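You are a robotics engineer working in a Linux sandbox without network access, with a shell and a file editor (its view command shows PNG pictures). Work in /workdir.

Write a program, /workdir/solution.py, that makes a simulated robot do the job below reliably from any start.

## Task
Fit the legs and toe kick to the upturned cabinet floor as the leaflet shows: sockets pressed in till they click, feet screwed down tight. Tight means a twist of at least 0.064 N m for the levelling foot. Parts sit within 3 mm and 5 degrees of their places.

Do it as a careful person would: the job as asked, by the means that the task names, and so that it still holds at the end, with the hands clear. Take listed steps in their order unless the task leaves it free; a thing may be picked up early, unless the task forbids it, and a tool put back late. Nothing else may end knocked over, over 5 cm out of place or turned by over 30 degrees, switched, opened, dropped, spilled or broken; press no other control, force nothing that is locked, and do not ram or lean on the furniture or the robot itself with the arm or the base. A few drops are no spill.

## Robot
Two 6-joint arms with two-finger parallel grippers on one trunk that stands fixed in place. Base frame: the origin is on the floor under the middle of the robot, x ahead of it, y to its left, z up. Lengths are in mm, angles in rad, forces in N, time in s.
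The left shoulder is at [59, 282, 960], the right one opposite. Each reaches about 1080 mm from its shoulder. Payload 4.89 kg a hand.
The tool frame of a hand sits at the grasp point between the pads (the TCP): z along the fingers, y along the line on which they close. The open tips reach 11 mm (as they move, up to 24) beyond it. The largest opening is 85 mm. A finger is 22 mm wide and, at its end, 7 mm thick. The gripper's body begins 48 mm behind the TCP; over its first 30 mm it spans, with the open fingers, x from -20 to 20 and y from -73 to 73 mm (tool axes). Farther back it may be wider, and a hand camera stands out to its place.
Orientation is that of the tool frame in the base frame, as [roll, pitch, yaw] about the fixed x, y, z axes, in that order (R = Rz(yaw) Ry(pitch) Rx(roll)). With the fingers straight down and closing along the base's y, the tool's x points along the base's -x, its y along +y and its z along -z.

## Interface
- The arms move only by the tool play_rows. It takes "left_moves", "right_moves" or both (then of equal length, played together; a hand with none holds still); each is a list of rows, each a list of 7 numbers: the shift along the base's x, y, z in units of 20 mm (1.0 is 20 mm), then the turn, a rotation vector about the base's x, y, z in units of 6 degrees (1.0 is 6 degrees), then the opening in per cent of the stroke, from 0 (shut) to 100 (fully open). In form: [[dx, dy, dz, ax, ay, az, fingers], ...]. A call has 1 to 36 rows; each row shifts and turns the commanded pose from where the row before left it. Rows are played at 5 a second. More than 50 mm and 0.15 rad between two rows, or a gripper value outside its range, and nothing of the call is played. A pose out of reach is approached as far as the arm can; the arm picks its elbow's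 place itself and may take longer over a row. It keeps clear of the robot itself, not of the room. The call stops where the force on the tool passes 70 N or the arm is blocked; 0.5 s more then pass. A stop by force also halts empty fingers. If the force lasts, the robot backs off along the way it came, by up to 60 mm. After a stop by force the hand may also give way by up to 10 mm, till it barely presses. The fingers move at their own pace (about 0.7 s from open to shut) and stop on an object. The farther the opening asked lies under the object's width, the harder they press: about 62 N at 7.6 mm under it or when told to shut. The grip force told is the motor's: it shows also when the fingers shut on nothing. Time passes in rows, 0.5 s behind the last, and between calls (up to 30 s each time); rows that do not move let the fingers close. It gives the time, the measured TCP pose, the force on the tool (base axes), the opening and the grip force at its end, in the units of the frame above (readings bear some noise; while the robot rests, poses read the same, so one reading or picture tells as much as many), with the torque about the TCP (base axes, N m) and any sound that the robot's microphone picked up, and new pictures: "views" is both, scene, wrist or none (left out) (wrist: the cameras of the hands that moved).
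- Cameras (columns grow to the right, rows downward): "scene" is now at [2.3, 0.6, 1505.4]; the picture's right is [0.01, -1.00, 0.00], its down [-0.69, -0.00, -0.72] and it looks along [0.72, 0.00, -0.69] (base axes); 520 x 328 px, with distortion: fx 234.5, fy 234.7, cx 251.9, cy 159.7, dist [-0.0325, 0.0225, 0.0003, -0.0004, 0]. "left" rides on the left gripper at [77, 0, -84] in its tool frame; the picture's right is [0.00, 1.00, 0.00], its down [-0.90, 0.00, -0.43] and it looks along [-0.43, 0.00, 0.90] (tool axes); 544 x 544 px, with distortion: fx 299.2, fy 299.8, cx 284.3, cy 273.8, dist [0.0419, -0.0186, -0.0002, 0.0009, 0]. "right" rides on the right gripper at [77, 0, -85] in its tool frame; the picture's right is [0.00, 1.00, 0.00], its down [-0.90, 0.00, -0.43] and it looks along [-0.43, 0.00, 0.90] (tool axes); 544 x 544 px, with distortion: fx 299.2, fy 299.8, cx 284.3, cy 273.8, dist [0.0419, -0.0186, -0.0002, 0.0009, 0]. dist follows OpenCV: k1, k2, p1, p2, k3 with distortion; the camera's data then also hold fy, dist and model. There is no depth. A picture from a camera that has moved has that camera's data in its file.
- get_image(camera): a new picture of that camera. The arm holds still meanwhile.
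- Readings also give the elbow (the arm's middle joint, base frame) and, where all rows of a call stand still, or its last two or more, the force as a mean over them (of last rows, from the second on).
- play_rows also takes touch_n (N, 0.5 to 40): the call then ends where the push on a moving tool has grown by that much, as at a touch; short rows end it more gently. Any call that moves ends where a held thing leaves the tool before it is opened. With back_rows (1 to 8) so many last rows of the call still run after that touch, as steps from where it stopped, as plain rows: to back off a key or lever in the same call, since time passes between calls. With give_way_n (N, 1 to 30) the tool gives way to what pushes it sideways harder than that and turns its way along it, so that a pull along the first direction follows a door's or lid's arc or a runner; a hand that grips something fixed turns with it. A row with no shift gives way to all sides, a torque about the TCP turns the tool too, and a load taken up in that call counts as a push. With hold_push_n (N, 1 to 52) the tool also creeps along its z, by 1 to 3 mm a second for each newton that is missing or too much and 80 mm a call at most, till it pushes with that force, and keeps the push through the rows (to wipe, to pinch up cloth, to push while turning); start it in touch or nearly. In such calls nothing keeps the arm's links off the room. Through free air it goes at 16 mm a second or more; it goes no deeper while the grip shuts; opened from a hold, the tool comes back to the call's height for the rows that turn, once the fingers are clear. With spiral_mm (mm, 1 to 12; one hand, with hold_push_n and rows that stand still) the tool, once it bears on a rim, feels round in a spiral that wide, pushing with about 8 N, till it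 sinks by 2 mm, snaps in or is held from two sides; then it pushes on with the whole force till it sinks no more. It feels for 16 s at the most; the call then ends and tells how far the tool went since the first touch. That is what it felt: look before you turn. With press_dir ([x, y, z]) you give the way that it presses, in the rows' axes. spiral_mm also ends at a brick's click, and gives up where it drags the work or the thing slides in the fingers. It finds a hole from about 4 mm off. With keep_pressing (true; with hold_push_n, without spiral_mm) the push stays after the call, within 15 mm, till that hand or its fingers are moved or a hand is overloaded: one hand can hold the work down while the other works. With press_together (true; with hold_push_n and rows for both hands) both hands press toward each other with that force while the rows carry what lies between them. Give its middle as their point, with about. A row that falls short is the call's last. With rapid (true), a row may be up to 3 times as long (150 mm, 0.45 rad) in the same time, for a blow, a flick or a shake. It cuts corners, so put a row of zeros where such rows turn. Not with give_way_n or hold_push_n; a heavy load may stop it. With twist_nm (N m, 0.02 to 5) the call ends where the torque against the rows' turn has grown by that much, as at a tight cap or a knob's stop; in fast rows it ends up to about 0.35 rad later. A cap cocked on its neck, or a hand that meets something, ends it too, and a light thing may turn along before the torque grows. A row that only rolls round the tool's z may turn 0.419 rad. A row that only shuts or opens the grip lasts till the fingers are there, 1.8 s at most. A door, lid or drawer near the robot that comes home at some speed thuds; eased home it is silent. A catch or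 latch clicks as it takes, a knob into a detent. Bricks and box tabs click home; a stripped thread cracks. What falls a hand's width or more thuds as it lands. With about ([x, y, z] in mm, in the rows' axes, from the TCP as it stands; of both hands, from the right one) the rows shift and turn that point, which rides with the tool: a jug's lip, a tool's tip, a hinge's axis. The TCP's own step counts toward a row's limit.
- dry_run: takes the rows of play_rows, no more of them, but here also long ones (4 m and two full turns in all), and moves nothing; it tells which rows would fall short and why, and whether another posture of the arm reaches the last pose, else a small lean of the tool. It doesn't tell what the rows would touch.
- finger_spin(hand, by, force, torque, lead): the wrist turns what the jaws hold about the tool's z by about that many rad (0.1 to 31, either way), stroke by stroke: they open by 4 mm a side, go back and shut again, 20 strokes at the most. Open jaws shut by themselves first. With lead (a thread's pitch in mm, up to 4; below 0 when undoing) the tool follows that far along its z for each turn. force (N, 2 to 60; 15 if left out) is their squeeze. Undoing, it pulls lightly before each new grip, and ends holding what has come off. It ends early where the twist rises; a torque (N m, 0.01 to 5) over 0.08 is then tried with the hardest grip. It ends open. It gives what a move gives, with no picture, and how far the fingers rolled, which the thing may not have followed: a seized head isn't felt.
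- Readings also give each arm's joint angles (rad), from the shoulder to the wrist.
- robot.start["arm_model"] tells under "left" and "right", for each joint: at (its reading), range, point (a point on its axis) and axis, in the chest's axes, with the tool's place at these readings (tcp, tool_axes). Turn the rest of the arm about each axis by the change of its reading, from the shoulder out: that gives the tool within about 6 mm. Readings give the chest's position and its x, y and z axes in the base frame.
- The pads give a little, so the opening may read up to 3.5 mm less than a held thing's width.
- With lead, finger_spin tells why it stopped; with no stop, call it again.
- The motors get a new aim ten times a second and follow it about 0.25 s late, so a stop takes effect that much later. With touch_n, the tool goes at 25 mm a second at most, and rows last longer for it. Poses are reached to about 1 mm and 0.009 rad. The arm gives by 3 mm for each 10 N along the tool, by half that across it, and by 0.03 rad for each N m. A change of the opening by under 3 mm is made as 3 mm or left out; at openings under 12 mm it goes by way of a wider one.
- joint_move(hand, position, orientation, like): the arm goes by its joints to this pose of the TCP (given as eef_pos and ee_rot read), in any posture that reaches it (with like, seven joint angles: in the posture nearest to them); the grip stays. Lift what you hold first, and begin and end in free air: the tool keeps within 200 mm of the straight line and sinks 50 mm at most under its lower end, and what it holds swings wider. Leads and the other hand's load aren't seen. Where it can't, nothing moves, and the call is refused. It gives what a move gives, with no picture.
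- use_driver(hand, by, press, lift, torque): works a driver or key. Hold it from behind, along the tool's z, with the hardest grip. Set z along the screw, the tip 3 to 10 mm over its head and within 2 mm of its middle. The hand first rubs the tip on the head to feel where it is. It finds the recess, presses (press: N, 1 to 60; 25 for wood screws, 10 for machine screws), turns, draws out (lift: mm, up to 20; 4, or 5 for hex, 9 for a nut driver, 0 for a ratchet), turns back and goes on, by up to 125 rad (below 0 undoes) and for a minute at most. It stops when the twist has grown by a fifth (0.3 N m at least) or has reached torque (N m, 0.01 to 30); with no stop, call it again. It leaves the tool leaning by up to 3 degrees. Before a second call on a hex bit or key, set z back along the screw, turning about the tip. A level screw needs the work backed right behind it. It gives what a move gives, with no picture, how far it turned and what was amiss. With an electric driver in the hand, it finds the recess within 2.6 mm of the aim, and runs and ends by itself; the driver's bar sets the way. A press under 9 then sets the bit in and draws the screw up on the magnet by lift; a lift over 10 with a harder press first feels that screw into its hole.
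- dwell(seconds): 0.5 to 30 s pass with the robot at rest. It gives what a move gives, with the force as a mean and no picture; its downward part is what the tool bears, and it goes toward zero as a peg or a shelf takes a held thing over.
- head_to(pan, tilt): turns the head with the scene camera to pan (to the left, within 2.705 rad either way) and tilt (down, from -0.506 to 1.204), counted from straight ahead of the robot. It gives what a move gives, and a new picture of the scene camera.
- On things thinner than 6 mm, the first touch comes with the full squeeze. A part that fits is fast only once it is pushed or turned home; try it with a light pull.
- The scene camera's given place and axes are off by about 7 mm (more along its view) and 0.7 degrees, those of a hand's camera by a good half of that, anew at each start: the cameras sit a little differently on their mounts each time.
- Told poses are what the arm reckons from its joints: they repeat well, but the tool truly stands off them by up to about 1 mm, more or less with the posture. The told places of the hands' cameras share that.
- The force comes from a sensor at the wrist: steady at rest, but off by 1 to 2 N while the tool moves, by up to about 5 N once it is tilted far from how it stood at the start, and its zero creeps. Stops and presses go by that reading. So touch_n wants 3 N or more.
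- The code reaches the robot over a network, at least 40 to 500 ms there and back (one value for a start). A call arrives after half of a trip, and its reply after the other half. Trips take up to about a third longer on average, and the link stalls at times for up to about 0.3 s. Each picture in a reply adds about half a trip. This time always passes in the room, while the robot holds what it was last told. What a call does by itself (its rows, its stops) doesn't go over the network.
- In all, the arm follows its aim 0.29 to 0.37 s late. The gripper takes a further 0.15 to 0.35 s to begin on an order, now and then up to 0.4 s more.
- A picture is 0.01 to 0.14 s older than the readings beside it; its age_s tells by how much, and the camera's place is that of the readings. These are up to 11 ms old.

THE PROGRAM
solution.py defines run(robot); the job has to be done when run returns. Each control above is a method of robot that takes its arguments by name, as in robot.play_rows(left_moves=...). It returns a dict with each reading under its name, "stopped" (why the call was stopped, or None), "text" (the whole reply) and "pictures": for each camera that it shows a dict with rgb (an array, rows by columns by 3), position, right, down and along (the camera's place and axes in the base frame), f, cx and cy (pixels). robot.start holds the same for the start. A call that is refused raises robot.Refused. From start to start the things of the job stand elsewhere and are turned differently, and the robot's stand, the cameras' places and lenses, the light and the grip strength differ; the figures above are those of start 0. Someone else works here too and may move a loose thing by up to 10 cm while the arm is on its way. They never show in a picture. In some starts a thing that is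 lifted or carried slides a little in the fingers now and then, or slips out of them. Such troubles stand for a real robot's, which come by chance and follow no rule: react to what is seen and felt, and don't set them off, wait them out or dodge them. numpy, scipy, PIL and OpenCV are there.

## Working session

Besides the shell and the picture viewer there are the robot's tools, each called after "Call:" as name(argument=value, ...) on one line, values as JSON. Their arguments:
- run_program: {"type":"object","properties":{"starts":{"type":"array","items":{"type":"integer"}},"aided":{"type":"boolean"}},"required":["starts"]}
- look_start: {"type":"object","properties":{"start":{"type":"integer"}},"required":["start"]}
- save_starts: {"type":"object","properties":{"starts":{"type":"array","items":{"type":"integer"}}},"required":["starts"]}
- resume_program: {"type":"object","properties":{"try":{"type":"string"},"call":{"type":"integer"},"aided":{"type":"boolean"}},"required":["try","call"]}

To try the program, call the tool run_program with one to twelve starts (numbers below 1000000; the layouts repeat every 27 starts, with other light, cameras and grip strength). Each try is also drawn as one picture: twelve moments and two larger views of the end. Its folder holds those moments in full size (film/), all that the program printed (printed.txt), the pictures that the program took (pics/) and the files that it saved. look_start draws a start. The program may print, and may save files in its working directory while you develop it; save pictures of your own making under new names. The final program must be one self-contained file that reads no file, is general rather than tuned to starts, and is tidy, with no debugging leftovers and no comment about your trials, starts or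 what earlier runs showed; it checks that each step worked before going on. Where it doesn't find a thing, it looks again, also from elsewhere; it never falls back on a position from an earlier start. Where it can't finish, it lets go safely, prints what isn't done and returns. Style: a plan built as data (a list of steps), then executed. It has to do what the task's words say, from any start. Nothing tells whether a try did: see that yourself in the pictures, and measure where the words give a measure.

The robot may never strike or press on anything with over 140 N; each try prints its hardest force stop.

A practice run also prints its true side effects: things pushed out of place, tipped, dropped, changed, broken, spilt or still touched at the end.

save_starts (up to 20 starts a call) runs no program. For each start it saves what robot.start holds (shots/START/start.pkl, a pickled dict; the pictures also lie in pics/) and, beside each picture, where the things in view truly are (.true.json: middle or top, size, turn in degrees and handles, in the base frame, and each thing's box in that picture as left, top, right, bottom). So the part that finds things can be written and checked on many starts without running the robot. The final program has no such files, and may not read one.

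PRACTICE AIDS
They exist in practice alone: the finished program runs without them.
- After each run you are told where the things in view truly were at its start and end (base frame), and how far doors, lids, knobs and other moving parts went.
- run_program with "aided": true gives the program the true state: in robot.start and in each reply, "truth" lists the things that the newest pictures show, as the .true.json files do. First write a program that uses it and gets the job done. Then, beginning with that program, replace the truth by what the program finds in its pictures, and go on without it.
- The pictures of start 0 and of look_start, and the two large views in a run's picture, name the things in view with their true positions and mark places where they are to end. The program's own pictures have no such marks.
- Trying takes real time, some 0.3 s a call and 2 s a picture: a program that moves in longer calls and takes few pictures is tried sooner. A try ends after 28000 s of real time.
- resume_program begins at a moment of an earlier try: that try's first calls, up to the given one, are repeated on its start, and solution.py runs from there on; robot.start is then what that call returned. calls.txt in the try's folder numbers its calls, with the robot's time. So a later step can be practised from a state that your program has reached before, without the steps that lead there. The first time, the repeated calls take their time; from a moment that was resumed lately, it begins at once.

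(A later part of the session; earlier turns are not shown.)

View /workdir/v.png

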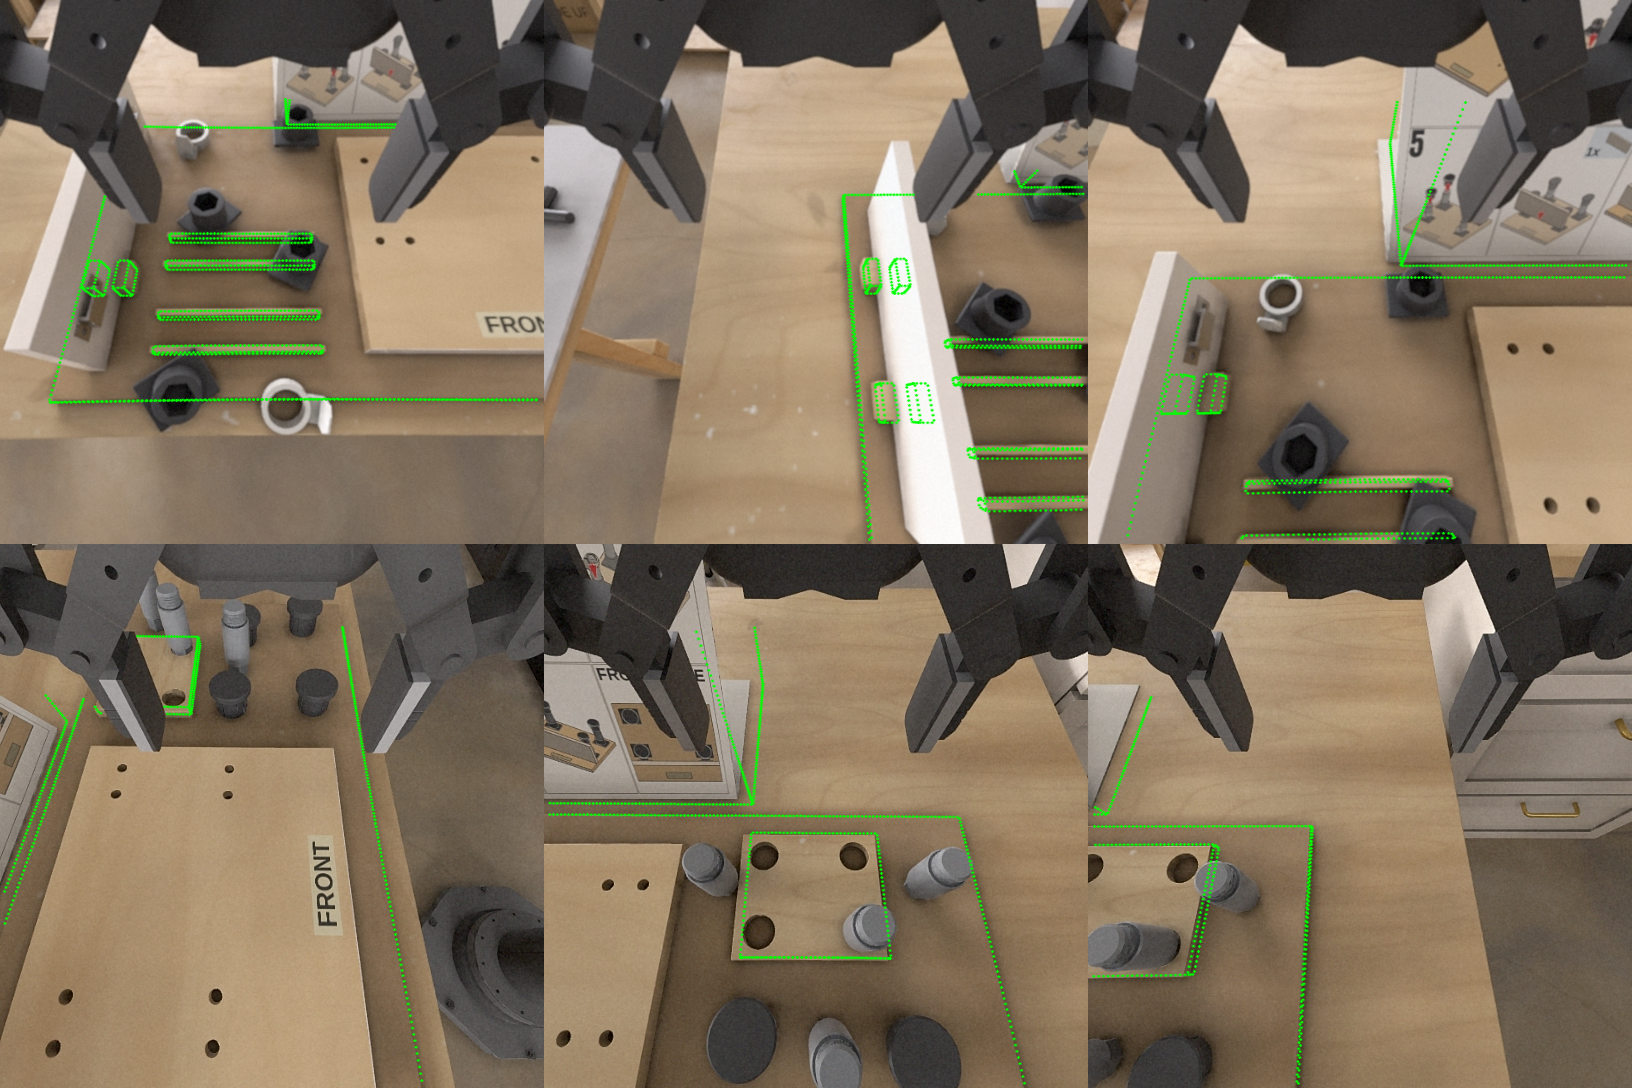

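```bash
cd /workdir; ls; wc -l src/*; cat src/00_head.py src/10_geometry.py
```

```text
dev
dump.py
m_scene.png
pics
runs
shots
solution.py
src
start0
v.png
v1.png
v2.png
   26 src/00_head.py
  150 src/10_geometry.py
  109 src/15_parts.py
  194 src/20_vision.py
  151 src/25_search.py
  105 src/30_arm.py
  735 total
"""Fits sockets, legs, clips, feet and the toe kick to the upturned cabinet floor.

The hand cameras find every part by fitting its shape to the edges in their pictures. Each part is then
gripped in a way that suits both where it lies and where it goes, measured again in the hand, put in by
feel, and checked. Lengths are in mm, angles in rad, forces in N; a pose is a 4 x 4 matrix.
"""
import itertools
import math
from dataclasses import dataclass, field
from functools import cached_property, lru_cache

import cv2
import numpy as np
from scipy import ndimage
from scipy.optimize import least_squares
from scipy.spatial.transform import Rotation

DEG = math.pi / 180
X, Y, Z = np.eye(3)
TABLE_TOP, MAT_TOP, PANEL_TOP = 740.0, 750.0, 768.0


class Setback(Exception):
    """An action did not come off; the step may be tried again."""


# ---------------------------------------------------------------- poses

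def length(v):
    return np.linalg.norm(v, axis=-1)


def unit(v):
    return v / np.maximum(length(v), 1e-12)[..., None]


def angle_between(a, b):
    return np.arctan2(length(np.cross(a, b)), (a * b).sum(-1))


def frame(axes=np.eye(3), origin=(0, 0, 0)):
    """Pose, or stack of poses, with these axes (as columns) and this origin."""
    axes, origin = np.asarray(axes, float), np.asarray(origin, float)
    pose = np.zeros(np.broadcast_shapes(axes.shape[:-2], origin.shape[:-1]) + (4, 4))
    pose[..., :3, :3], pose[..., :3, 3], pose[..., 3, 3] = axes, origin, 1
    return pose


def shift(by):
    return frame(origin=by)


def turn(axis, angle=1.0, about=(0, 0, 0)):
    """Turn by the rotation vector axis * angle about a point."""
    vector = np.asarray(angle)[..., None] * axis
    axes = Rotation.from_rotvec(vector.reshape(-1, 3)).as_matrix().reshape(vector.shape + (3,))
    return frame(axes, about - axes @ np.asarray(about, float))


def inverse(pose):
    return np.linalg.inv(pose)


def carried(pose, points):
    """Points given in a pose's frame, expressed in the outer frame."""
    return points @ np.swapaxes(pose[..., :3, :3], -1, -2) + pose[..., None, :3, 3]


def place_of(pose):
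    return pose[..., :3, 3]


def axis_of(pose):
    return pose[..., :3, 2]


def yaw_of(pose):
    return math.atan2(pose[1, 0] - pose[0, 1], pose[0, 0] + pose[1, 1])


def turn_between(a, b):
    """Rotation vector that takes the axes of a to those of b."""
    return Rotation.from_matrix(b[..., :3, :3] @ np.swapaxes(a[..., :3, :3], -1, -2)).as_rotvec()


def swing(a, b):
    """Shortest turn that takes direction a to direction b."""
    return turn(unit(np.cross(a, b) + 1e-9 * X), angle_between(a, b))


def wrapped(angle, period=2 * math.pi):
    return (angle + period / 2) % period - period / 2


# ---------------------------------------------------------------- shapes

def circle(radius, z, x=0.0, y=0.0, count=24):
    a = np.arange(count) * 2 * math.pi / count
    return np.c_[x + radius * np.cos(a), y + radius * np.sin(a), np.full(count, z)]


def hexagon(across, z, count=24):
    """Hexagon with two flats facing along y, drawn with as many points as a circle."""
    a = np.arange(count) * 2 * math.pi / count
    points = circle(across / 2, z, count=count)
    points[:, :2] /= np.cos(wrapped(a - math.pi / 2, math.pi / 3))[:, None]
    return points


def rectangle(x0, x1, y0, y1, z):
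    return np.array([[x0, y0, z], [x1, y0, z], [x1, y1, z], [x0, y1, z]], float)


def loft(*outlines):
    """Closed solid through a row of outlines."""
    ends = [np.broadcast_to(outline.mean(0), outline.shape) for outline in (outlines[0], outlines[-1])]
    return np.array([ends[0], *outlines, ends[1]])


def box(x0, x1, y0, y1, z0, z1):
    return loft(rectangle(x0, x1, y0, y1, z0), rectangle(x0, x1, y0, y1, z1))


def rod(radius, z0, z1, x=0.0, y=0.0, count=24):
    return loft(circle(radius, z0, x, y, count), circle(radius, z1, x, y, count))


def lathed(*profile):
    return loft(*(circle(radius, z) for radius, z in profile))


class Mesh:
    """Faces of some solids, and points along those edges that can show in a picture."""

    def __init__(self, solids, spacing=2.0):
        quads, edges, sides, first = [], [], [], 0
        for solid in solids:
            beside = np.roll(solid, -1, 1)
            quads.append(np.stack([solid[:-1], beside[:-1], beside[1:], solid[1:]], 2).reshape(-1, 4, 3))
            face = first + np.arange(len(quads[-1])).reshape(len(solid) - 1, -1)
            first += face.size
            for ends, axis in ((solid[1:], 1), (beside[:-1], 0)):
                edges.append(np.stack([solid[:-1], ends], 2).reshape(-1, 2, 3))
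                sides.append(np.c_[np.roll(face, 1, axis).ravel(), face.ravel()])
        quads, edges, sides = np.vstack(quads), np.vstack(edges), np.vstack(sides)
        self.normals = unit(np.cross(quads[:, 2] - quads[:, 0], quads[:, 3] - quads[:, 1]))
        self.levels = (self.normals * quads.mean(1)).sum(1)
        self.fences = np.cross(self.normals[:, None], np.roll(quads, -1, 1) - quads)
        self.fence_levels = (self.fences * quads).sum(2)
        run = edges[:, 1] - edges[:, 0]
        flatness = (self.normals[sides[:, 0]] * self.normals[sides[:, 1]]).sum(1)
        counts = np.where((length(run) > 0.3) & (flatness < 0.9999), np.ceil(length(run) / spacing), 0)
        edge = np.repeat(np.arange(len(edges)), counts.astype(int))
        along = np.concatenate([(np.arange(count) + 0.5) / count for count in counts if count])
        self.points = edges[edge, 0] + run[edge] * along[:, None]
        self.tangents, self.sides = unit(run[edge]), sides[edge]
        self.creases = np.select([flatness < 0.55, flatness < 0.85], [0.8, 0.3])[edge]

    def hides(self, eye, points):
        facing = self.normals @ eye > self.levels
        normals, fences, rays = self.normals[facing], self.fences[facing], points - eye
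        reach = (self.levels[facing] - normals @ eye) / np.minimum(rays @ normals.T, -1e-9)
        ray, face = np.nonzero(reach < 1 - 0.5 / length(rays)[:, None])
        hits = eye + rays[ray] * reach[ray, face, None]
        inside = np.einsum('ijk,ik->ij', fences[face], hits) >= self.fence_levels[facing][face] - 1e-6
        return np.bincount(ray[inside.all(1)], minlength=len(points)) > 0

    def shown(self, eye):
        """Points, directions and weights (1 on an outline) of the edges seen from a point of the mesh's frame."""
        facing = (self.normals @ eye > self.levels)[self.sides]
        weights = np.where(facing[:, 0] != facing[:, 1], 1.0, self.creases * facing[:, 0])
        index = np.flatnonzero(weights)
        index = index[~self.hides(eye, self.points[index])]
        return self.points[index], self.tangents[index], weights[index]
```

```bash
cd /workdir; cat src/15_parts.py src/20_vision.py
```

```text
def skin(solids, spacing):
    """Points spread over the surfaces of some solids."""
    points = []
    for solid in solids:
        for low, high in zip(solid, solid[1:]):
            rise = np.linspace(0, 1, math.ceil(length(high - low).max() / spacing) + 1)[:, None, None]
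            rings = low + rise * (high - low)
            run = np.roll(rings, -1, 1) - rings
            for part in np.linspace(0, 1, math.ceil(length(run).max() / spacing) + 1)[:-1]:
                points.append((rings + part * run).reshape(-1, 3))
    points = np.vstack(points)
    return points[np.unique((points / (0.6 * spacing)).round(), axis=0, return_index=True)[1]]


def block(x0, x1, y0, y1, z0, z1, corner=0.0):
    """Box with rounded upright edges, as middle, half sizes and corner radius."""
    return [(x0 + x1) / 2, (y0 + y1) / 2, (z0 + z1) / 2, (x1 - x0) / 2, (y1 - y0) / 2, (z1 - z0) / 2, corner]


def drum(radius, z0, z1):
    return block(-radius, radius, -radius, radius, z0, z1, radius)


@dataclass(eq=False)
class Kind:
    """A kind of thing. Its frame has the axes of the panel when the thing is fitted."""
    name: str
    solids: list            # what it looks like
    blocks: list            # what the hand has to keep clear of
    symmetry: int = 1       # turns about z that leave it alike; 0 if it is round

    @cached_property
    def mesh(self):
        return Mesh(self.solids, spacing=max(2.0, self.size / 35))

    @cached_property
    def cloud(self):
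        return skin(self.solids, max(8.0, self.size / 10))

    @cached_property
    def corners(self):
        return np.vstack([solid.reshape(-1, 3) for solid in self.solids])

    @cached_property
    def middle(self):
        return (self.corners.min(0) + self.corners.max(0)) / 2

    @cached_property
    def size(self):
        return length(self.corners - self.middle).max()


STATIONS = {'front left': (-20, 105), 'front right': (-20, -105), 'rear left': (95, 105), 'rear right': (95, -105)}
PEG_HOLES = [(x, y + aside) for x, y in STATIONS.values() for aside in (-16, 16)]

PANEL = Kind('panel',
             [box(-135, 135, -150, 150, -18, 0)] + [rod(5, -1, 0.01, x, y, 12) for x, y in PEG_HOLES],
             [block(-135, 135, -150, 150, -18, 0)])
SOCKET = Kind('socket',
              [loft(*(rectangle(-24 + cut, 24 - cut, -30 + cut, 30 - cut, z)
                      for cut, z in ((1, 0), (0, 1), (0, 4), (1, 5)))),
               loft(circle(19.5, 5), circle(19.5, 30), hexagon(24.8, 30), hexagon(33, 29)),
               rod(4.5, -10, 0, 0, -16, 8), rod(4.5, -10, 0, 0, 16, 8)],
              [block(-24, 24, -30, 30, 0, 5), drum(20, 5, 30), block(-5, 5, -21, 21, -10, 0, 5)], symmetry=2)
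LEG = Kind('leg',
           [loft(hexagon(24, 0.5), hexagon(24, 19.7)), lathed((16, 19.7), (16, 67.3), (14.7, 68.6)),
            lathed((13, 68.6), (13, 82.5), (10.8, 84.7))],
           [drum(14, 0, 19.5), drum(16, 19.5, 69), drum(13, 69, 85)], symmetry=6)
CLIP = Kind('clip',
            [np.array([circle(16.5, 0), circle(21.1, 0), circle(21.1, 13.8), circle(16.5, 13.8), circle(16.5, 0)]),
             box(-30.7, -18.6, -11, 11, 0, 7.3),
             loft(rectangle(-35.3, -30.7, -11.1, 11.1, 0), rectangle(-35.3, -30.7, -11.1, 11.1, 23.7),
                  rectangle(-34.1, -32.1, -6.1, 6.1, 34))],
            [drum(21, 0, 14), block(-31, -18, -11, 11, 0, 7.5), block(-35.5, -30.5, -11, 11, 0, 34)])
FOOT = Kind('foot',
            [lathed((17.8, 0), (19.3, 4), (19.3, 29)), lathed((25, 29), (25, 34.5), (23.4, 36))],
            [drum(20, 0, 29), drum(25, 29, 36)], symmetry=0)
BOARD = Kind('toe kick',
             [box(-7.8, 7.8, -149.7, 149.7, 0, 103), box(7.8, 15.5, -120, -90, 40, 62.5), box(7.8, 15.5, 90, 120, 40, 62.5)],
             [block(-8, 8, -150, 150, 0, 103), block(8, 16, -120, -90, 40, 63), block(8, 16, 90, 120, 40, 63)])


@dataclass(eq=False)
class Thing:
    kind: Kind
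    pose: np.ndarray

    @property
    def middle(self):
        return carried(self.pose, self.kind.middle[None])[0]


def finger_tip(width):
    """How far the finger tips reach beyond the TCP at this opening."""
    return math.sqrt(57.15 ** 2 - (width / 2 - 5) ** 2) - 32.7


@lru_cache(maxsize=None)
def gripper(width):
    """The fingers, their links and the palm, in the tool's frame."""
    tip, gap = finger_tip(width), width / 2
    solids = [box(-20, 20, -42, 42, -100, -48)]
    for side in (1, -1):
        for sections in ([(11, gap, gap + 14, tip - 38), (11, gap, gap + 12, tip - 14), (11, gap, gap + 7.5, tip)],
                         [(20, 6, 70, -75), (20, gap + 9, gap + 33, tip - 45), (14, gap + 4, gap + 19, tip - 32)]):
            solids.append(loft(*(rectangle(-x, x, *sorted((side * y0, side * y1)), z) for x, y0, y1, z in sections)))
    return Kind('gripper', solids, [])


# ---------------------------------------------------------------- pictures

class View:
    """A picture of a hand's camera."""

    def __init__(self, picture, arm):
        self.picture, self.arm = picture, arm
        axes = np.array([picture['right'], picture['down'], picture['along']]).T
        self.told = frame(Rotation.from_matrix(axes).as_matrix(), picture['position'])
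        self.gripper = Thing(gripper(round(arm.width)), arm.pose)
        self.image = cv2.GaussianBlur(picture['rgb'].astype(np.float32), (0, 0), 0.7)
        self.mounted(arm.mount)

    def mounted(self, mount):
        self.pose = self.told @ mount
        self.eye = place_of(self.pose)
        return self

    def pixels(self, points):
        local = (points - self.eye) @ self.pose[:3, :3]
        x, y = np.moveaxis(np.clip(local[..., :2] / np.maximum(local[..., 2:], 1), -1.5, 1.5), -1, 0)
        lens, r2 = self.picture, x * x + y * y
        k1, k2, p1, p2 = lens['dist'][:4]
        gain = 1 + k1 * r2 + k2 * r2 * r2
        return np.stack([lens['f'] * (x * gain + 2 * p1 * x * y + p2 * (r2 + 2 * x * x)) + lens['cx'],
                         lens['fy'] * (y * gain + p1 * (r2 + 2 * y * y) + 2 * p2 * x * y) + lens['cy']], -1)

    def frames(self, pixels, margin=4):
        return ((pixels > margin) & (pixels < np.array(self.image.shape[1::-1]) - 1 - margin)).all(-1)

    @cached_property
    def warmth(self):
        """High for wood, low for the grey, black and white parts."""
        return cv2.GaussianBlur(np.log((self.image[..., 0] + 8) / (self.image[..., 2] + 8)), (0, 0), 0.8)

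    @cached_property
    def grey(self):
        return self.warmth < self.arm.wood - 0.25

    @cached_property
    def cutout(self):
        """The grey things alone, without the edges inside them or those of the wood."""
        return (100 * np.clip((self.arm.wood - 0.15 - self.warmth) / 0.2, 0, 1)).astype(np.float32)

    def lookup(self, image, points, outside=False):
        pixels = self.pixels(points)
        framed = self.frames(pixels)
        column, row = np.where(framed[:, None], pixels + 0.5, 0).astype(int).T
        return np.where(framed, image[row, column], outside)

    def sample(self, image, pixels, how=cv2.INTER_LINEAR):
        return cv2.remap(image, pixels.astype(np.float32), None, how)

    def silhouette(self, things, grow=0):
        mask = np.zeros(self.image.shape[:2], np.uint8)
        for thing in things:
            for solid in thing.kind.solids:
                corners = self.pixels(carried(thing.pose, solid.reshape(-1, 3)))
                cv2.fillConvexPoly(mask, cv2.convexHull(corners.round().astype(np.int32)), 1)
        return cv2.dilate(mask, np.ones((2 * grow + 1,) * 2, np.uint8)) > 0

    def shown(self, thing, others=()):
        """Points and directions of those edges of a thing that this picture can show."""
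        points, tangents, weights = thing.kind.mesh.shown(carried(inverse(thing.pose), self.eye[None])[0])
        points, tangents = carried(thing.pose, points), tangents @ thing.pose[:3, :3].T
        free = self.frames(self.pixels(points))
        rays = unit(points - self.eye)
        for other in (self.gripper, *others):
            if other is not thing:
                index = np.flatnonzero(free & (length(np.cross(rays, other.middle - self.eye)) < other.kind.size))
                if len(index):
                    local = carried(inverse(other.pose), np.vstack([self.eye, points[index]]))
                    free[index] = ~other.kind.mesh.hides(local[0], local[1:])
        return points[free], tangents[free], weights[free]

    def edges(self, points, tangents, reach, rough=False):
        """Searches across each predicted edge: pixels, normals, offsets of the edges found, their strengths."""
        pixels = self.pixels(points)
        along = unit(self.pixels(points + 0.1 * tangents) - pixels)
        normals = along[:, ::-1] * [-1, 1]
        steps = np.arange(-reach - 1, reach + 1.01, 0.5)
        lines = pixels[:, None] + steps[:, None] * normals[:, None]
        image, how = (self.cutout, cv2.INTER_LINEAR) if rough else (self.image, cv2.INTER_CUBIC)
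        profile = np.atleast_3d(sum(self.sample(image, lines + aside * along[:, None], how) for aside in (-1.5, 0, 1.5)) / 3)
        slope = length(profile[:, 2:] - profile[:, :-2])
        before, here, after, steps = slope[:, :-2], slope[:, 1:-1], slope[:, 2:], steps[2:-2]
        merit = ((here >= before) & (here > after)) * np.sqrt(here) * np.exp(-0.5 * (steps / (0.6 * reach)) ** 2)
        best = np.arange(len(points)), merit.argmax(1)
        curve = np.minimum(before[best] - 2 * here[best] + after[best], -1e-6)
        found = merit[best] > 0
        offsets = np.where(found, steps[best[1]] + 0.25 * (before[best] - after[best]) / curve, 0)
        return pixels, normals, offsets, found * np.clip((here[best] - 2) / 8, 0, 1)

    def leverage(self, points, normals):
        """How far each point's pixel moves along its normal when the point moves by 1 mm."""
        local = (points - self.eye) @ self.pose[:3, :3]
        inward = -(normals * local[:, :2]).sum(1) / local[:, 2]
        return np.c_[normals, inward] @ self.pose[:3, :3].T * self.picture['f'] / local[:, 2:]

    def plan(self, image, grid):
        """An image of this view laid over a grid of points, and where it shows them."""
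        pixels = self.pixels(grid)
        blind = self.sample(self.silhouette([self.gripper], 6).astype(np.uint8), pixels, cv2.INTER_NEAREST)
        return self.sample(image, pixels), self.frames(pixels) & (blind == 0)


def fitted(thing, views, slack, others=(), reaches=(5, 3, 2, 1.5, 1.5), axes=np.eye(3), rough=False):
    """The pose at which a thing's edges match the pictures.

    slack tells how far it may be off, along and about the given axes, through its middle.
    """
    trial, moved = Thing(thing.kind, thing.pose), np.zeros(6)
    others = [other for other in others if other is not thing]
    stiffness = np.diag(1 / np.square(slack))
    for reach in reaches:
        levers, offsets, strengths = [np.zeros((0, 6))], [np.zeros(0)], [np.zeros(0)]
        for view in views:
            points, tangents, weights = view.shown(trial, others)
            if len(points):
                _, normals, offset, strength = view.edges(points, tangents, reach, rough)
                lever = view.leverage(points, normals)
                levers.append(np.c_[lever @ axes, np.cross(points - trial.middle, lever) @ axes])
                offsets.append(offset)
                strengths.append(strength * (weights == 1 if rough else weights))
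        levers, offsets, strengths = map(np.concatenate, (levers, offsets, strengths))
        step = np.zeros(6)
        for scale in (reach, reach / 2, reach / 4, reach / 4):
            weighted = levers.T * strengths / (1 + ((offsets - levers @ step) / scale) ** 2)
            step = np.linalg.solve(weighted @ levers + stiffness, weighted @ offsets - stiffness @ moved)
        moved += step
        trial.pose = shift(axes @ step[:3]) @ turn(axes @ step[3:], about=trial.middle) @ trial.pose
    return trial.pose


def agreement(thing, views, others=()):
    """The share of a thing's predicted edges that the pictures bear out, and how many there are."""
    borne = total = 0.0
    for view in views:
        points, tangents, weights = view.shown(thing, others)
        if len(points):
            _, _, offsets, strengths = view.edges(points, tangents, 2)
            borne += weights @ (np.minimum(2 * strengths, 1) * np.exp(-0.5 * (offsets / 0.9) ** 2))
            total += weights.sum()
    return borne / (total + 8), total


def spot_panel(views):
    """Rough pose of the panel: a bright board with its pattern of dark holes."""
    def detail(image):
        return np.clip(cv2.GaussianBlur(image, (0, 0), 1) - cv2.GaussianBlur(image, (0, 0), 3), -0.04, 0.04)

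    xs, ys = np.arange(450, 1150, 2.0), np.arange(-450, 450, 2.0)
    grid = np.stack(np.meshgrid(xs, ys, [PANEL_TOP], indexing='ij'), -1)[:, :, 0]
    seen = np.zeros(grid.shape[:2], np.float32)
    for view in views:
        brightness, known = view.plan(np.log(view.image.sum(2) + 30), grid)
        seen += detail(brightness) * ndimage.binary_erosion(known, iterations=4)
    cells = np.stack(np.meshgrid(*[np.arange(-200, 201, 2.0)] * 2, indexing='ij'), -1)
    trials = []
    for yaw in np.arange(-36, 36.1, 1.5) * DEG:
        local = cells @ turn(Z, yaw)[:2, :2]
        holes = np.min([length(local - hole) for hole in PEG_HOLES], axis=0) < 5
        pattern = detail((0.4 * (abs(local) < (135, 150)).all(-1) - holes).astype(np.float32))
        match = cv2.matchTemplate(seen, pattern, cv2.TM_CCORR)
        row, column = np.unravel_index(match.argmax(), match.shape)
        trials.append((match.max(), yaw, xs[row] + 200, ys[column] + 200))
    _, yaw, x, y = max(trials)
    return shift([x, y, PANEL_TOP]) @ turn(Z, yaw)


def calibrated(views, panel):
    """How the camera sits on its mount and where the panel lies, from pictures of the panel."""
    def poses(values):
        return shift(values[:3]) @ turn(values[3:6]), shift([*values[6:8], 0]) @ panel @ turn(Z, values[8])

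    def errors(values):
        mount, pose = poses(values)
        misses = [strengths * ((view.mounted(mount).pixels(carried(pose, points)) - found) * normals).sum(1)
                  for view, points, found, normals, strengths in matches]
        return np.concatenate([*misses, values[:6] / np.repeat([4, 0.5 * DEG], 3)])

    values = np.zeros(9)
    for reach in (12, 10, 6, 4, 2, 2):
        mount, pose = poses(values)
        matches = []
        for view in views:
            points, tangents, _ = view.mounted(mount).shown(Thing(PANEL, pose))
            pixels, normals, offsets, strengths = view.edges(points, tangents, reach)
            matches.append((view, carried(inverse(pose), points), pixels + offsets[:, None] * normals, normals, strengths))
        values = least_squares(errors, values, loss='cauchy', f_scale=reach / 5, x_scale='jac', max_nfev=15).x
    errors(values)
    return poses(values)
```

```bash
cd /workdir; cat src/25_search.py src/30_arm.py
```

```text
# ---------------------------------------------------------------- finding things

LEAFLET = Kind('leaflet', [box(192, 390, -214, 214, -28, 240)], [block(192, 390, -214, 214, -28, 240)])
FREE = np.repeat([6.0, 12 * DEG], 3)
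CELL = 3.0


def wood_level(views, panel):
    return np.median(np.concatenate([view.warmth[view.silhouette([panel]) & ~view.silhouette([view.gripper], 4)]
                                     for view in views]))


def gaps(points, things):
    """Distance of each point from the nearest of some things; below zero inside."""
    nearest = np.full(points.shape[:-1], np.inf)
    for thing in things:
        local = carried(inverse(thing.pose), points)
        for *box_, corner in thing.kind.blocks:
            out = abs(local - box_[:3]) - box_[3:]
            side = out[..., :2] + corner
            side = length(np.maximum(side, 0)) + np.minimum(side.max(-1), 0) - corner
            gap = np.hypot(np.maximum(side, 0), np.maximum(out[..., 2], 0)) + np.minimum(np.maximum(side, out[..., 2]), 0)
            nearest = np.minimum(nearest, gap)
    return nearest


def grey_votes(views, points, known):
    """In how many views each point looks grey with no known thing to account for it; 0 if any shows wood."""
    index, votes = np.arange(len(points)), np.zeros(len(points), int)
    for view in views:
        blind = view.silhouette([view.gripper, *known], 3)
        grey = ndimage.binary_fill_holes(view.grey & ~blind)
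        verdict = view.lookup(np.where(blind, 0, 2 * grey.astype(int) - 1), points[index], 0)
        votes[index] = (votes[index] + verdict) * (verdict >= 0)
        index = index[verdict >= 0]
    return votes


def grey_lumps(views, low, high, known):
    """Clusters of such points in a region, the surest first."""
    ticks = [np.arange(a, b, CELL) for a, b in zip(low, high)]
    points = np.stack(np.meshgrid(*ticks, indexing='ij'), -1).reshape(-1, 3)
    votes = grey_votes(views, points, known)
    solid = ndimage.binary_opening(votes.reshape([len(tick) for tick in ticks]) >= 2, np.ones((2, 2, 1)))
    labels = ndimage.label(solid, np.ones((3, 3, 3)))[0].ravel()
    sizes = np.bincount(labels, (labels > 0) * votes)
    return [points[labels == label] for label in np.argsort(-sizes) if sizes[label] > 300]


@lru_cache(maxsize=None)
def attitudes(kind):
    """Orientations that cover all the ways a part can lie."""
    rank = np.arange(200)
    height, around = 1 - 2 * rank / rank[-1], rank * math.pi * (3 - math.sqrt(5))
    tilts = turn(np.c_[np.cos(around), np.sin(around), 0 * rank], np.arccos(height))
    spins = np.arange(0, 360 / kind.symmetry, 15) if kind.symmetry in (1, 2) else np.zeros(1)
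    return (tilts[:, None] @ turn(Z, spins * DEG)).reshape(-1, 4, 4)


def outline_matches(kind, lump, views, count):
    """The poses, with their errors, in which a part best fills the outlines of a lump."""
    ring = circle(1, 0, count=14)
    normals = [carried(swing(Z, unit(lump.mean(0) - view.eye)), ring) for view in views]
    bounds = np.concatenate([(lump[view.lookup(view.grey, lump)] @ some.T).max(0, initial=-1e4) for view, some in zip(views, normals)])
    normals = np.vstack(normals)
    poses = attitudes(kind).copy()
    corners = np.unique(kind.corners.round(2), axis=0).astype(np.float32)
    extents = (np.r_[normals, [-Z]] @ poses[:, :3, :3]).astype(np.float32).reshape(-1, 3)
    extents = np.concatenate([(part @ corners.T).max(1) for part in np.array_split(extents, 20)]).reshape(len(poses), -1)
    wanted = bounds - extents[:, :-1]
    poses[:, :3, 3] = wanted @ np.linalg.pinv(normals).T
    lowest = poses[:, 2, 3] - extents[:, -1]
    errors = abs(wanted - place_of(poses) @ normals.T).mean(1) + 0.2 * np.maximum(TABLE_TOP - lowest, 0)
    errors += 0.6 * np.minimum(angle_between(axis_of(poses), Z) / (40 * DEG), 1)
    order = np.argsort(errors)
    matches = []
    for index in np.r_[order[poses[order, 2, 2] > 0.999][:1], order[:150]]:
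        if len(matches) < count and not any(alike(kind, poses[index], pose, 20 * DEG) for _, pose in matches):
            matches.append((errors[index], poses[index]))
    return matches


def twins(kind, pose):
    """The poses in which a thing looks the same."""
    count = kind.symmetry or 12
    return pose @ turn(Z, np.arange(count) * 2 * math.pi / count)


def alike(kind, a, b, within):
    return length(turn_between(twins(kind, a), b)).min() < within


def best_views(views, point, others, count=3):
    """A few views that show a point's surroundings well, and from different sides."""
    probe = point + np.vstack([circle(25, -8, count=8), circle(20, 15, count=8)])
    merits = {}
    for view in views:
        free = view.frames(view.pixels(probe))
        for other in (view.gripper, *others):
            if length(np.cross(unit(point - view.eye), other.middle - view.eye)) < other.kind.size + 30:
                local = carried(inverse(other.pose), np.vstack([view.eye, probe]))
                free &= ~other.kind.mesh.hides(local[0], local[1:])
        if free.mean() > 0.5:
            merits[view] = free.mean() ** 3 / length(point - view.eye)
    chosen = []
    while merits and len(chosen) < count:
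        chosen.append(max(merits, key=merits.get))
        del merits[chosen[-1]]
        for view in merits:
            merits[view] *= min(1.0, 0.2 + angle_between(view.eye - point, chosen[-1].eye - point) / (40 * DEG))
    return chosen


def settled(thing, views, others):
    """A roughly placed part fitted to the pictures, and how well they bear it out."""
    thing = Thing(thing.kind, fitted(thing, views, FREE, others, reaches=(9, 6, 4), rough=True))
    thing.pose = fitted(thing, views, FREE, others, reaches=(4, 3, 2, 1.5))
    return agreement(thing, views, others)[0], thing


def identify(lump, kinds, views, others):
    """The part that explains a lump best, and how well."""
    views = best_views(views, lump.mean(0), others, 4)
    if len(views) < 2:
        return None, 0
    matches = [(error, kind, pose) for kind in kinds for error, pose in outline_matches(kind, lump, views, 6)]
    matches.sort(key=lambda match: match[0])
    best, merit = None, 0
    for error, kind, pose in matches[:12]:
        score, thing = settled(Thing(kind, pose), views, others)
        TRACE.append((error, kind.name, desc(pose), desc(thing.pose), score, thing))
        if score > merit:
            best, merit = thing, score
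    return best, merit


def spot_board(views, low, high, others):
    """The toe kick, standing on its long edge: its top shows as a long grey strip."""
    best, merit = None, 0
    for lump in grey_lumps(views, [*low[:2], MAT_TOP + 99], [*high[:2], MAT_TOP + 100], others):
        (x, y), sides, angle = cv2.minAreaRect(lump[:, :2].astype(np.float32))
        yaw = (angle + 90 * (sides[0] > sides[1])) * DEG
        for facing in (yaw, yaw + math.pi) if max(sides) > 200 else ():
            board = Thing(BOARD, shift([x, y, MAT_TOP]) @ turn(Z, facing))
            board.pose = fitted(board, views, FREE, others, reaches=(10, 8, 5, 3, 2, 1.5))
            score = agreement(board, views, others)[0]
            if score > merit:
                best, merit = board, score
    return best, merit


# ---------------------------------------------------------------- arms

SHOULDER = np.array([60.0, 420.0, 960.0])
UPPER_ARM, FOREARM, WRIST_OFFSET, WRIST_LINK, HAND_LENGTH = 425.0, 392.0, 133.3, 100.0, 242.0
ROLL_LIMIT = 170 * DEG
DOWN = np.diag([-1.0, 1.0, -1.0])
OPEN = 85.0


@dataclass
class Posture:
    """How an arm stands to hold its tool at a pose."""
    spare: np.ndarray       # reach left over
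    roll: np.ndarray        # angle of the last joint
    bend: np.ndarray        # how far the tool points out of the arm's plane
    joints: np.ndarray      # points along the wrist and the forearm's end

    def possible(self, spare=12.0):
        return (self.spare > spare) & (self.spare < 480) & (abs(self.roll) < ROLL_LIMIT) & (self.bend < 62 * DEG)


class Arm:
    def __init__(self, robot, name):
        self.robot, self.name = robot, name
        self.side = 1 if name == 'left' else -1
        self.base = SHOULDER * [1, self.side, 1]
        self.opening = OPEN
        self.mount = np.eye(4)
        self.holding, self.in_hand = None, None
        self.read(robot.start)

    def read(self, reply):
        axes = Rotation.from_euler('xyz', reply[self.name + '_ee_rot']).as_matrix()
        self.pose = frame(axes, reply[self.name + '_eef_pos'])
        self.force = np.array(reply[self.name + '_force'], float)
        self.torque = np.array(reply[self.name + '_torque'], float)
        self.width = reply[self.name + '_grip_width']
        self.stopped = reply['stopped'] or ''
        self.heard = reply.get('heard') or ''
        self.reply = reply

    def posture(self, pose):
        along = axis_of(pose)
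        wrist = place_of(pose) - HAND_LENGTH * along
        out = wrist - self.base
        aside = np.arcsin(np.minimum(WRIST_OFFSET / length(out[..., :2]), 1))
        heading = np.arctan2(out[..., 1], out[..., 0]) + self.side * aside
        across = np.stack([-np.sin(heading), np.cos(heading), np.zeros_like(heading)], -1)
        link = unit(np.cross(along, across))
        bent = wrist - WRIST_LINK * link
        forearm_end = bent + self.side * WRIST_OFFSET * across
        return Posture(
            spare=UPPER_ARM + FOREARM - length(forearm_end - self.base),
            roll=np.arctan2((link * pose[..., :3, 1]).sum(-1), -(link * pose[..., :3, 0]).sum(-1)),
            bend=abs(math.pi / 2 - angle_between(along, across)),
            joints=np.stack([wrist, (wrist + bent) / 2, bent, (bent + forearm_end) / 2, forearm_end], -2))

    def between(self, a, b, parts):
        """Poses these parts of the way from a to b, with the last joint turning within its range."""
        tilt = turn_between(np.eye(4), swing(axis_of(a), axis_of(b)))
        poses = frame((turn(tilt, parts) @ a)[:, :3, :3], place_of(a) + np.outer(parts, place_of(b - a)))
        rolls = np.interp(parts, [0, 1], [self.posture(a).roll, self.posture(b).roll])
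        return poses @ turn(Z, rolls - self.posture(poses).roll)

    def line(self, a, b, step=46.0, turn_step=0.14):
        """One pose a row from a to b, starting and ending at half speed."""
        probe = self.between(a, b, np.linspace(0, 1, 9))
        turning = 8 * length(turn_between(probe[:-1], probe[1:])).max()
        steps = np.ones(math.ceil(max(length(place_of(b - a)) / step, turning / turn_step)) + 1)
        steps[[0, -1]] = 0.5
        return self.between(a, b, np.cumsum(steps) / steps.sum())

    def through(self, poses, step=46.0):
        stops = [self.pose, *poses]
        return np.concatenate([self.line(a, b, step) for a, b in zip(stops, stops[1:])])

    def play(self, path=(), opening=None, rest=0, **options):
        """Plays a path and then some rows at rest; tells whether it ran to its end."""
        if opening is not None:
            self.opening = float(np.clip(opening, 0, OPEN))
        poses = np.array([self.pose, *path])
        poses = np.concatenate([poses, poses[-1:].repeat(rest, 0)])
        rows = np.c_[np.diff(place_of(poses), axis=0) / 20, turn_between(poses[:-1], poses[1:]) / (6 * DEG),
                     np.full(len(poses) - 1, 100 * self.opening / OPEN)]
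        for first in range(0, len(rows), 36):
            asked = {key: value for key, value in options.items() if key != 'views' or first + 36 >= len(rows)}
            self.read(self.robot.play_rows(**{self.name + '_moves': rows[first:first + 36].tolist()}, **asked))
            if self.stopped:
                break
        return not self.stopped

    def at(self, pose, within=4.0):
        return length(place_of(pose - self.pose)) < within and length(turn_between(pose, self.pose)) < 3 * DEG

    def pointing_down(self, point, yaw=0.0, spare=25.0):
        """Pose with the fingers down at a point, leaning outward only as far as the reach demands."""
        outward = unit((point - self.base) * [1, 1, 0])
        leans = turn(np.cross(outward, Z), np.arange(0, 50, 3) * DEG)
        poses = frame((leans @ turn(Z, yaw))[:, :3, :3] @ DOWN, point)
        return poses[np.argmax(np.r_[self.posture(poses).spare[:-1] > spare, True])]

    def parking(self):
        return frame(DOWN, [440, self.side * 600, 1010])
```

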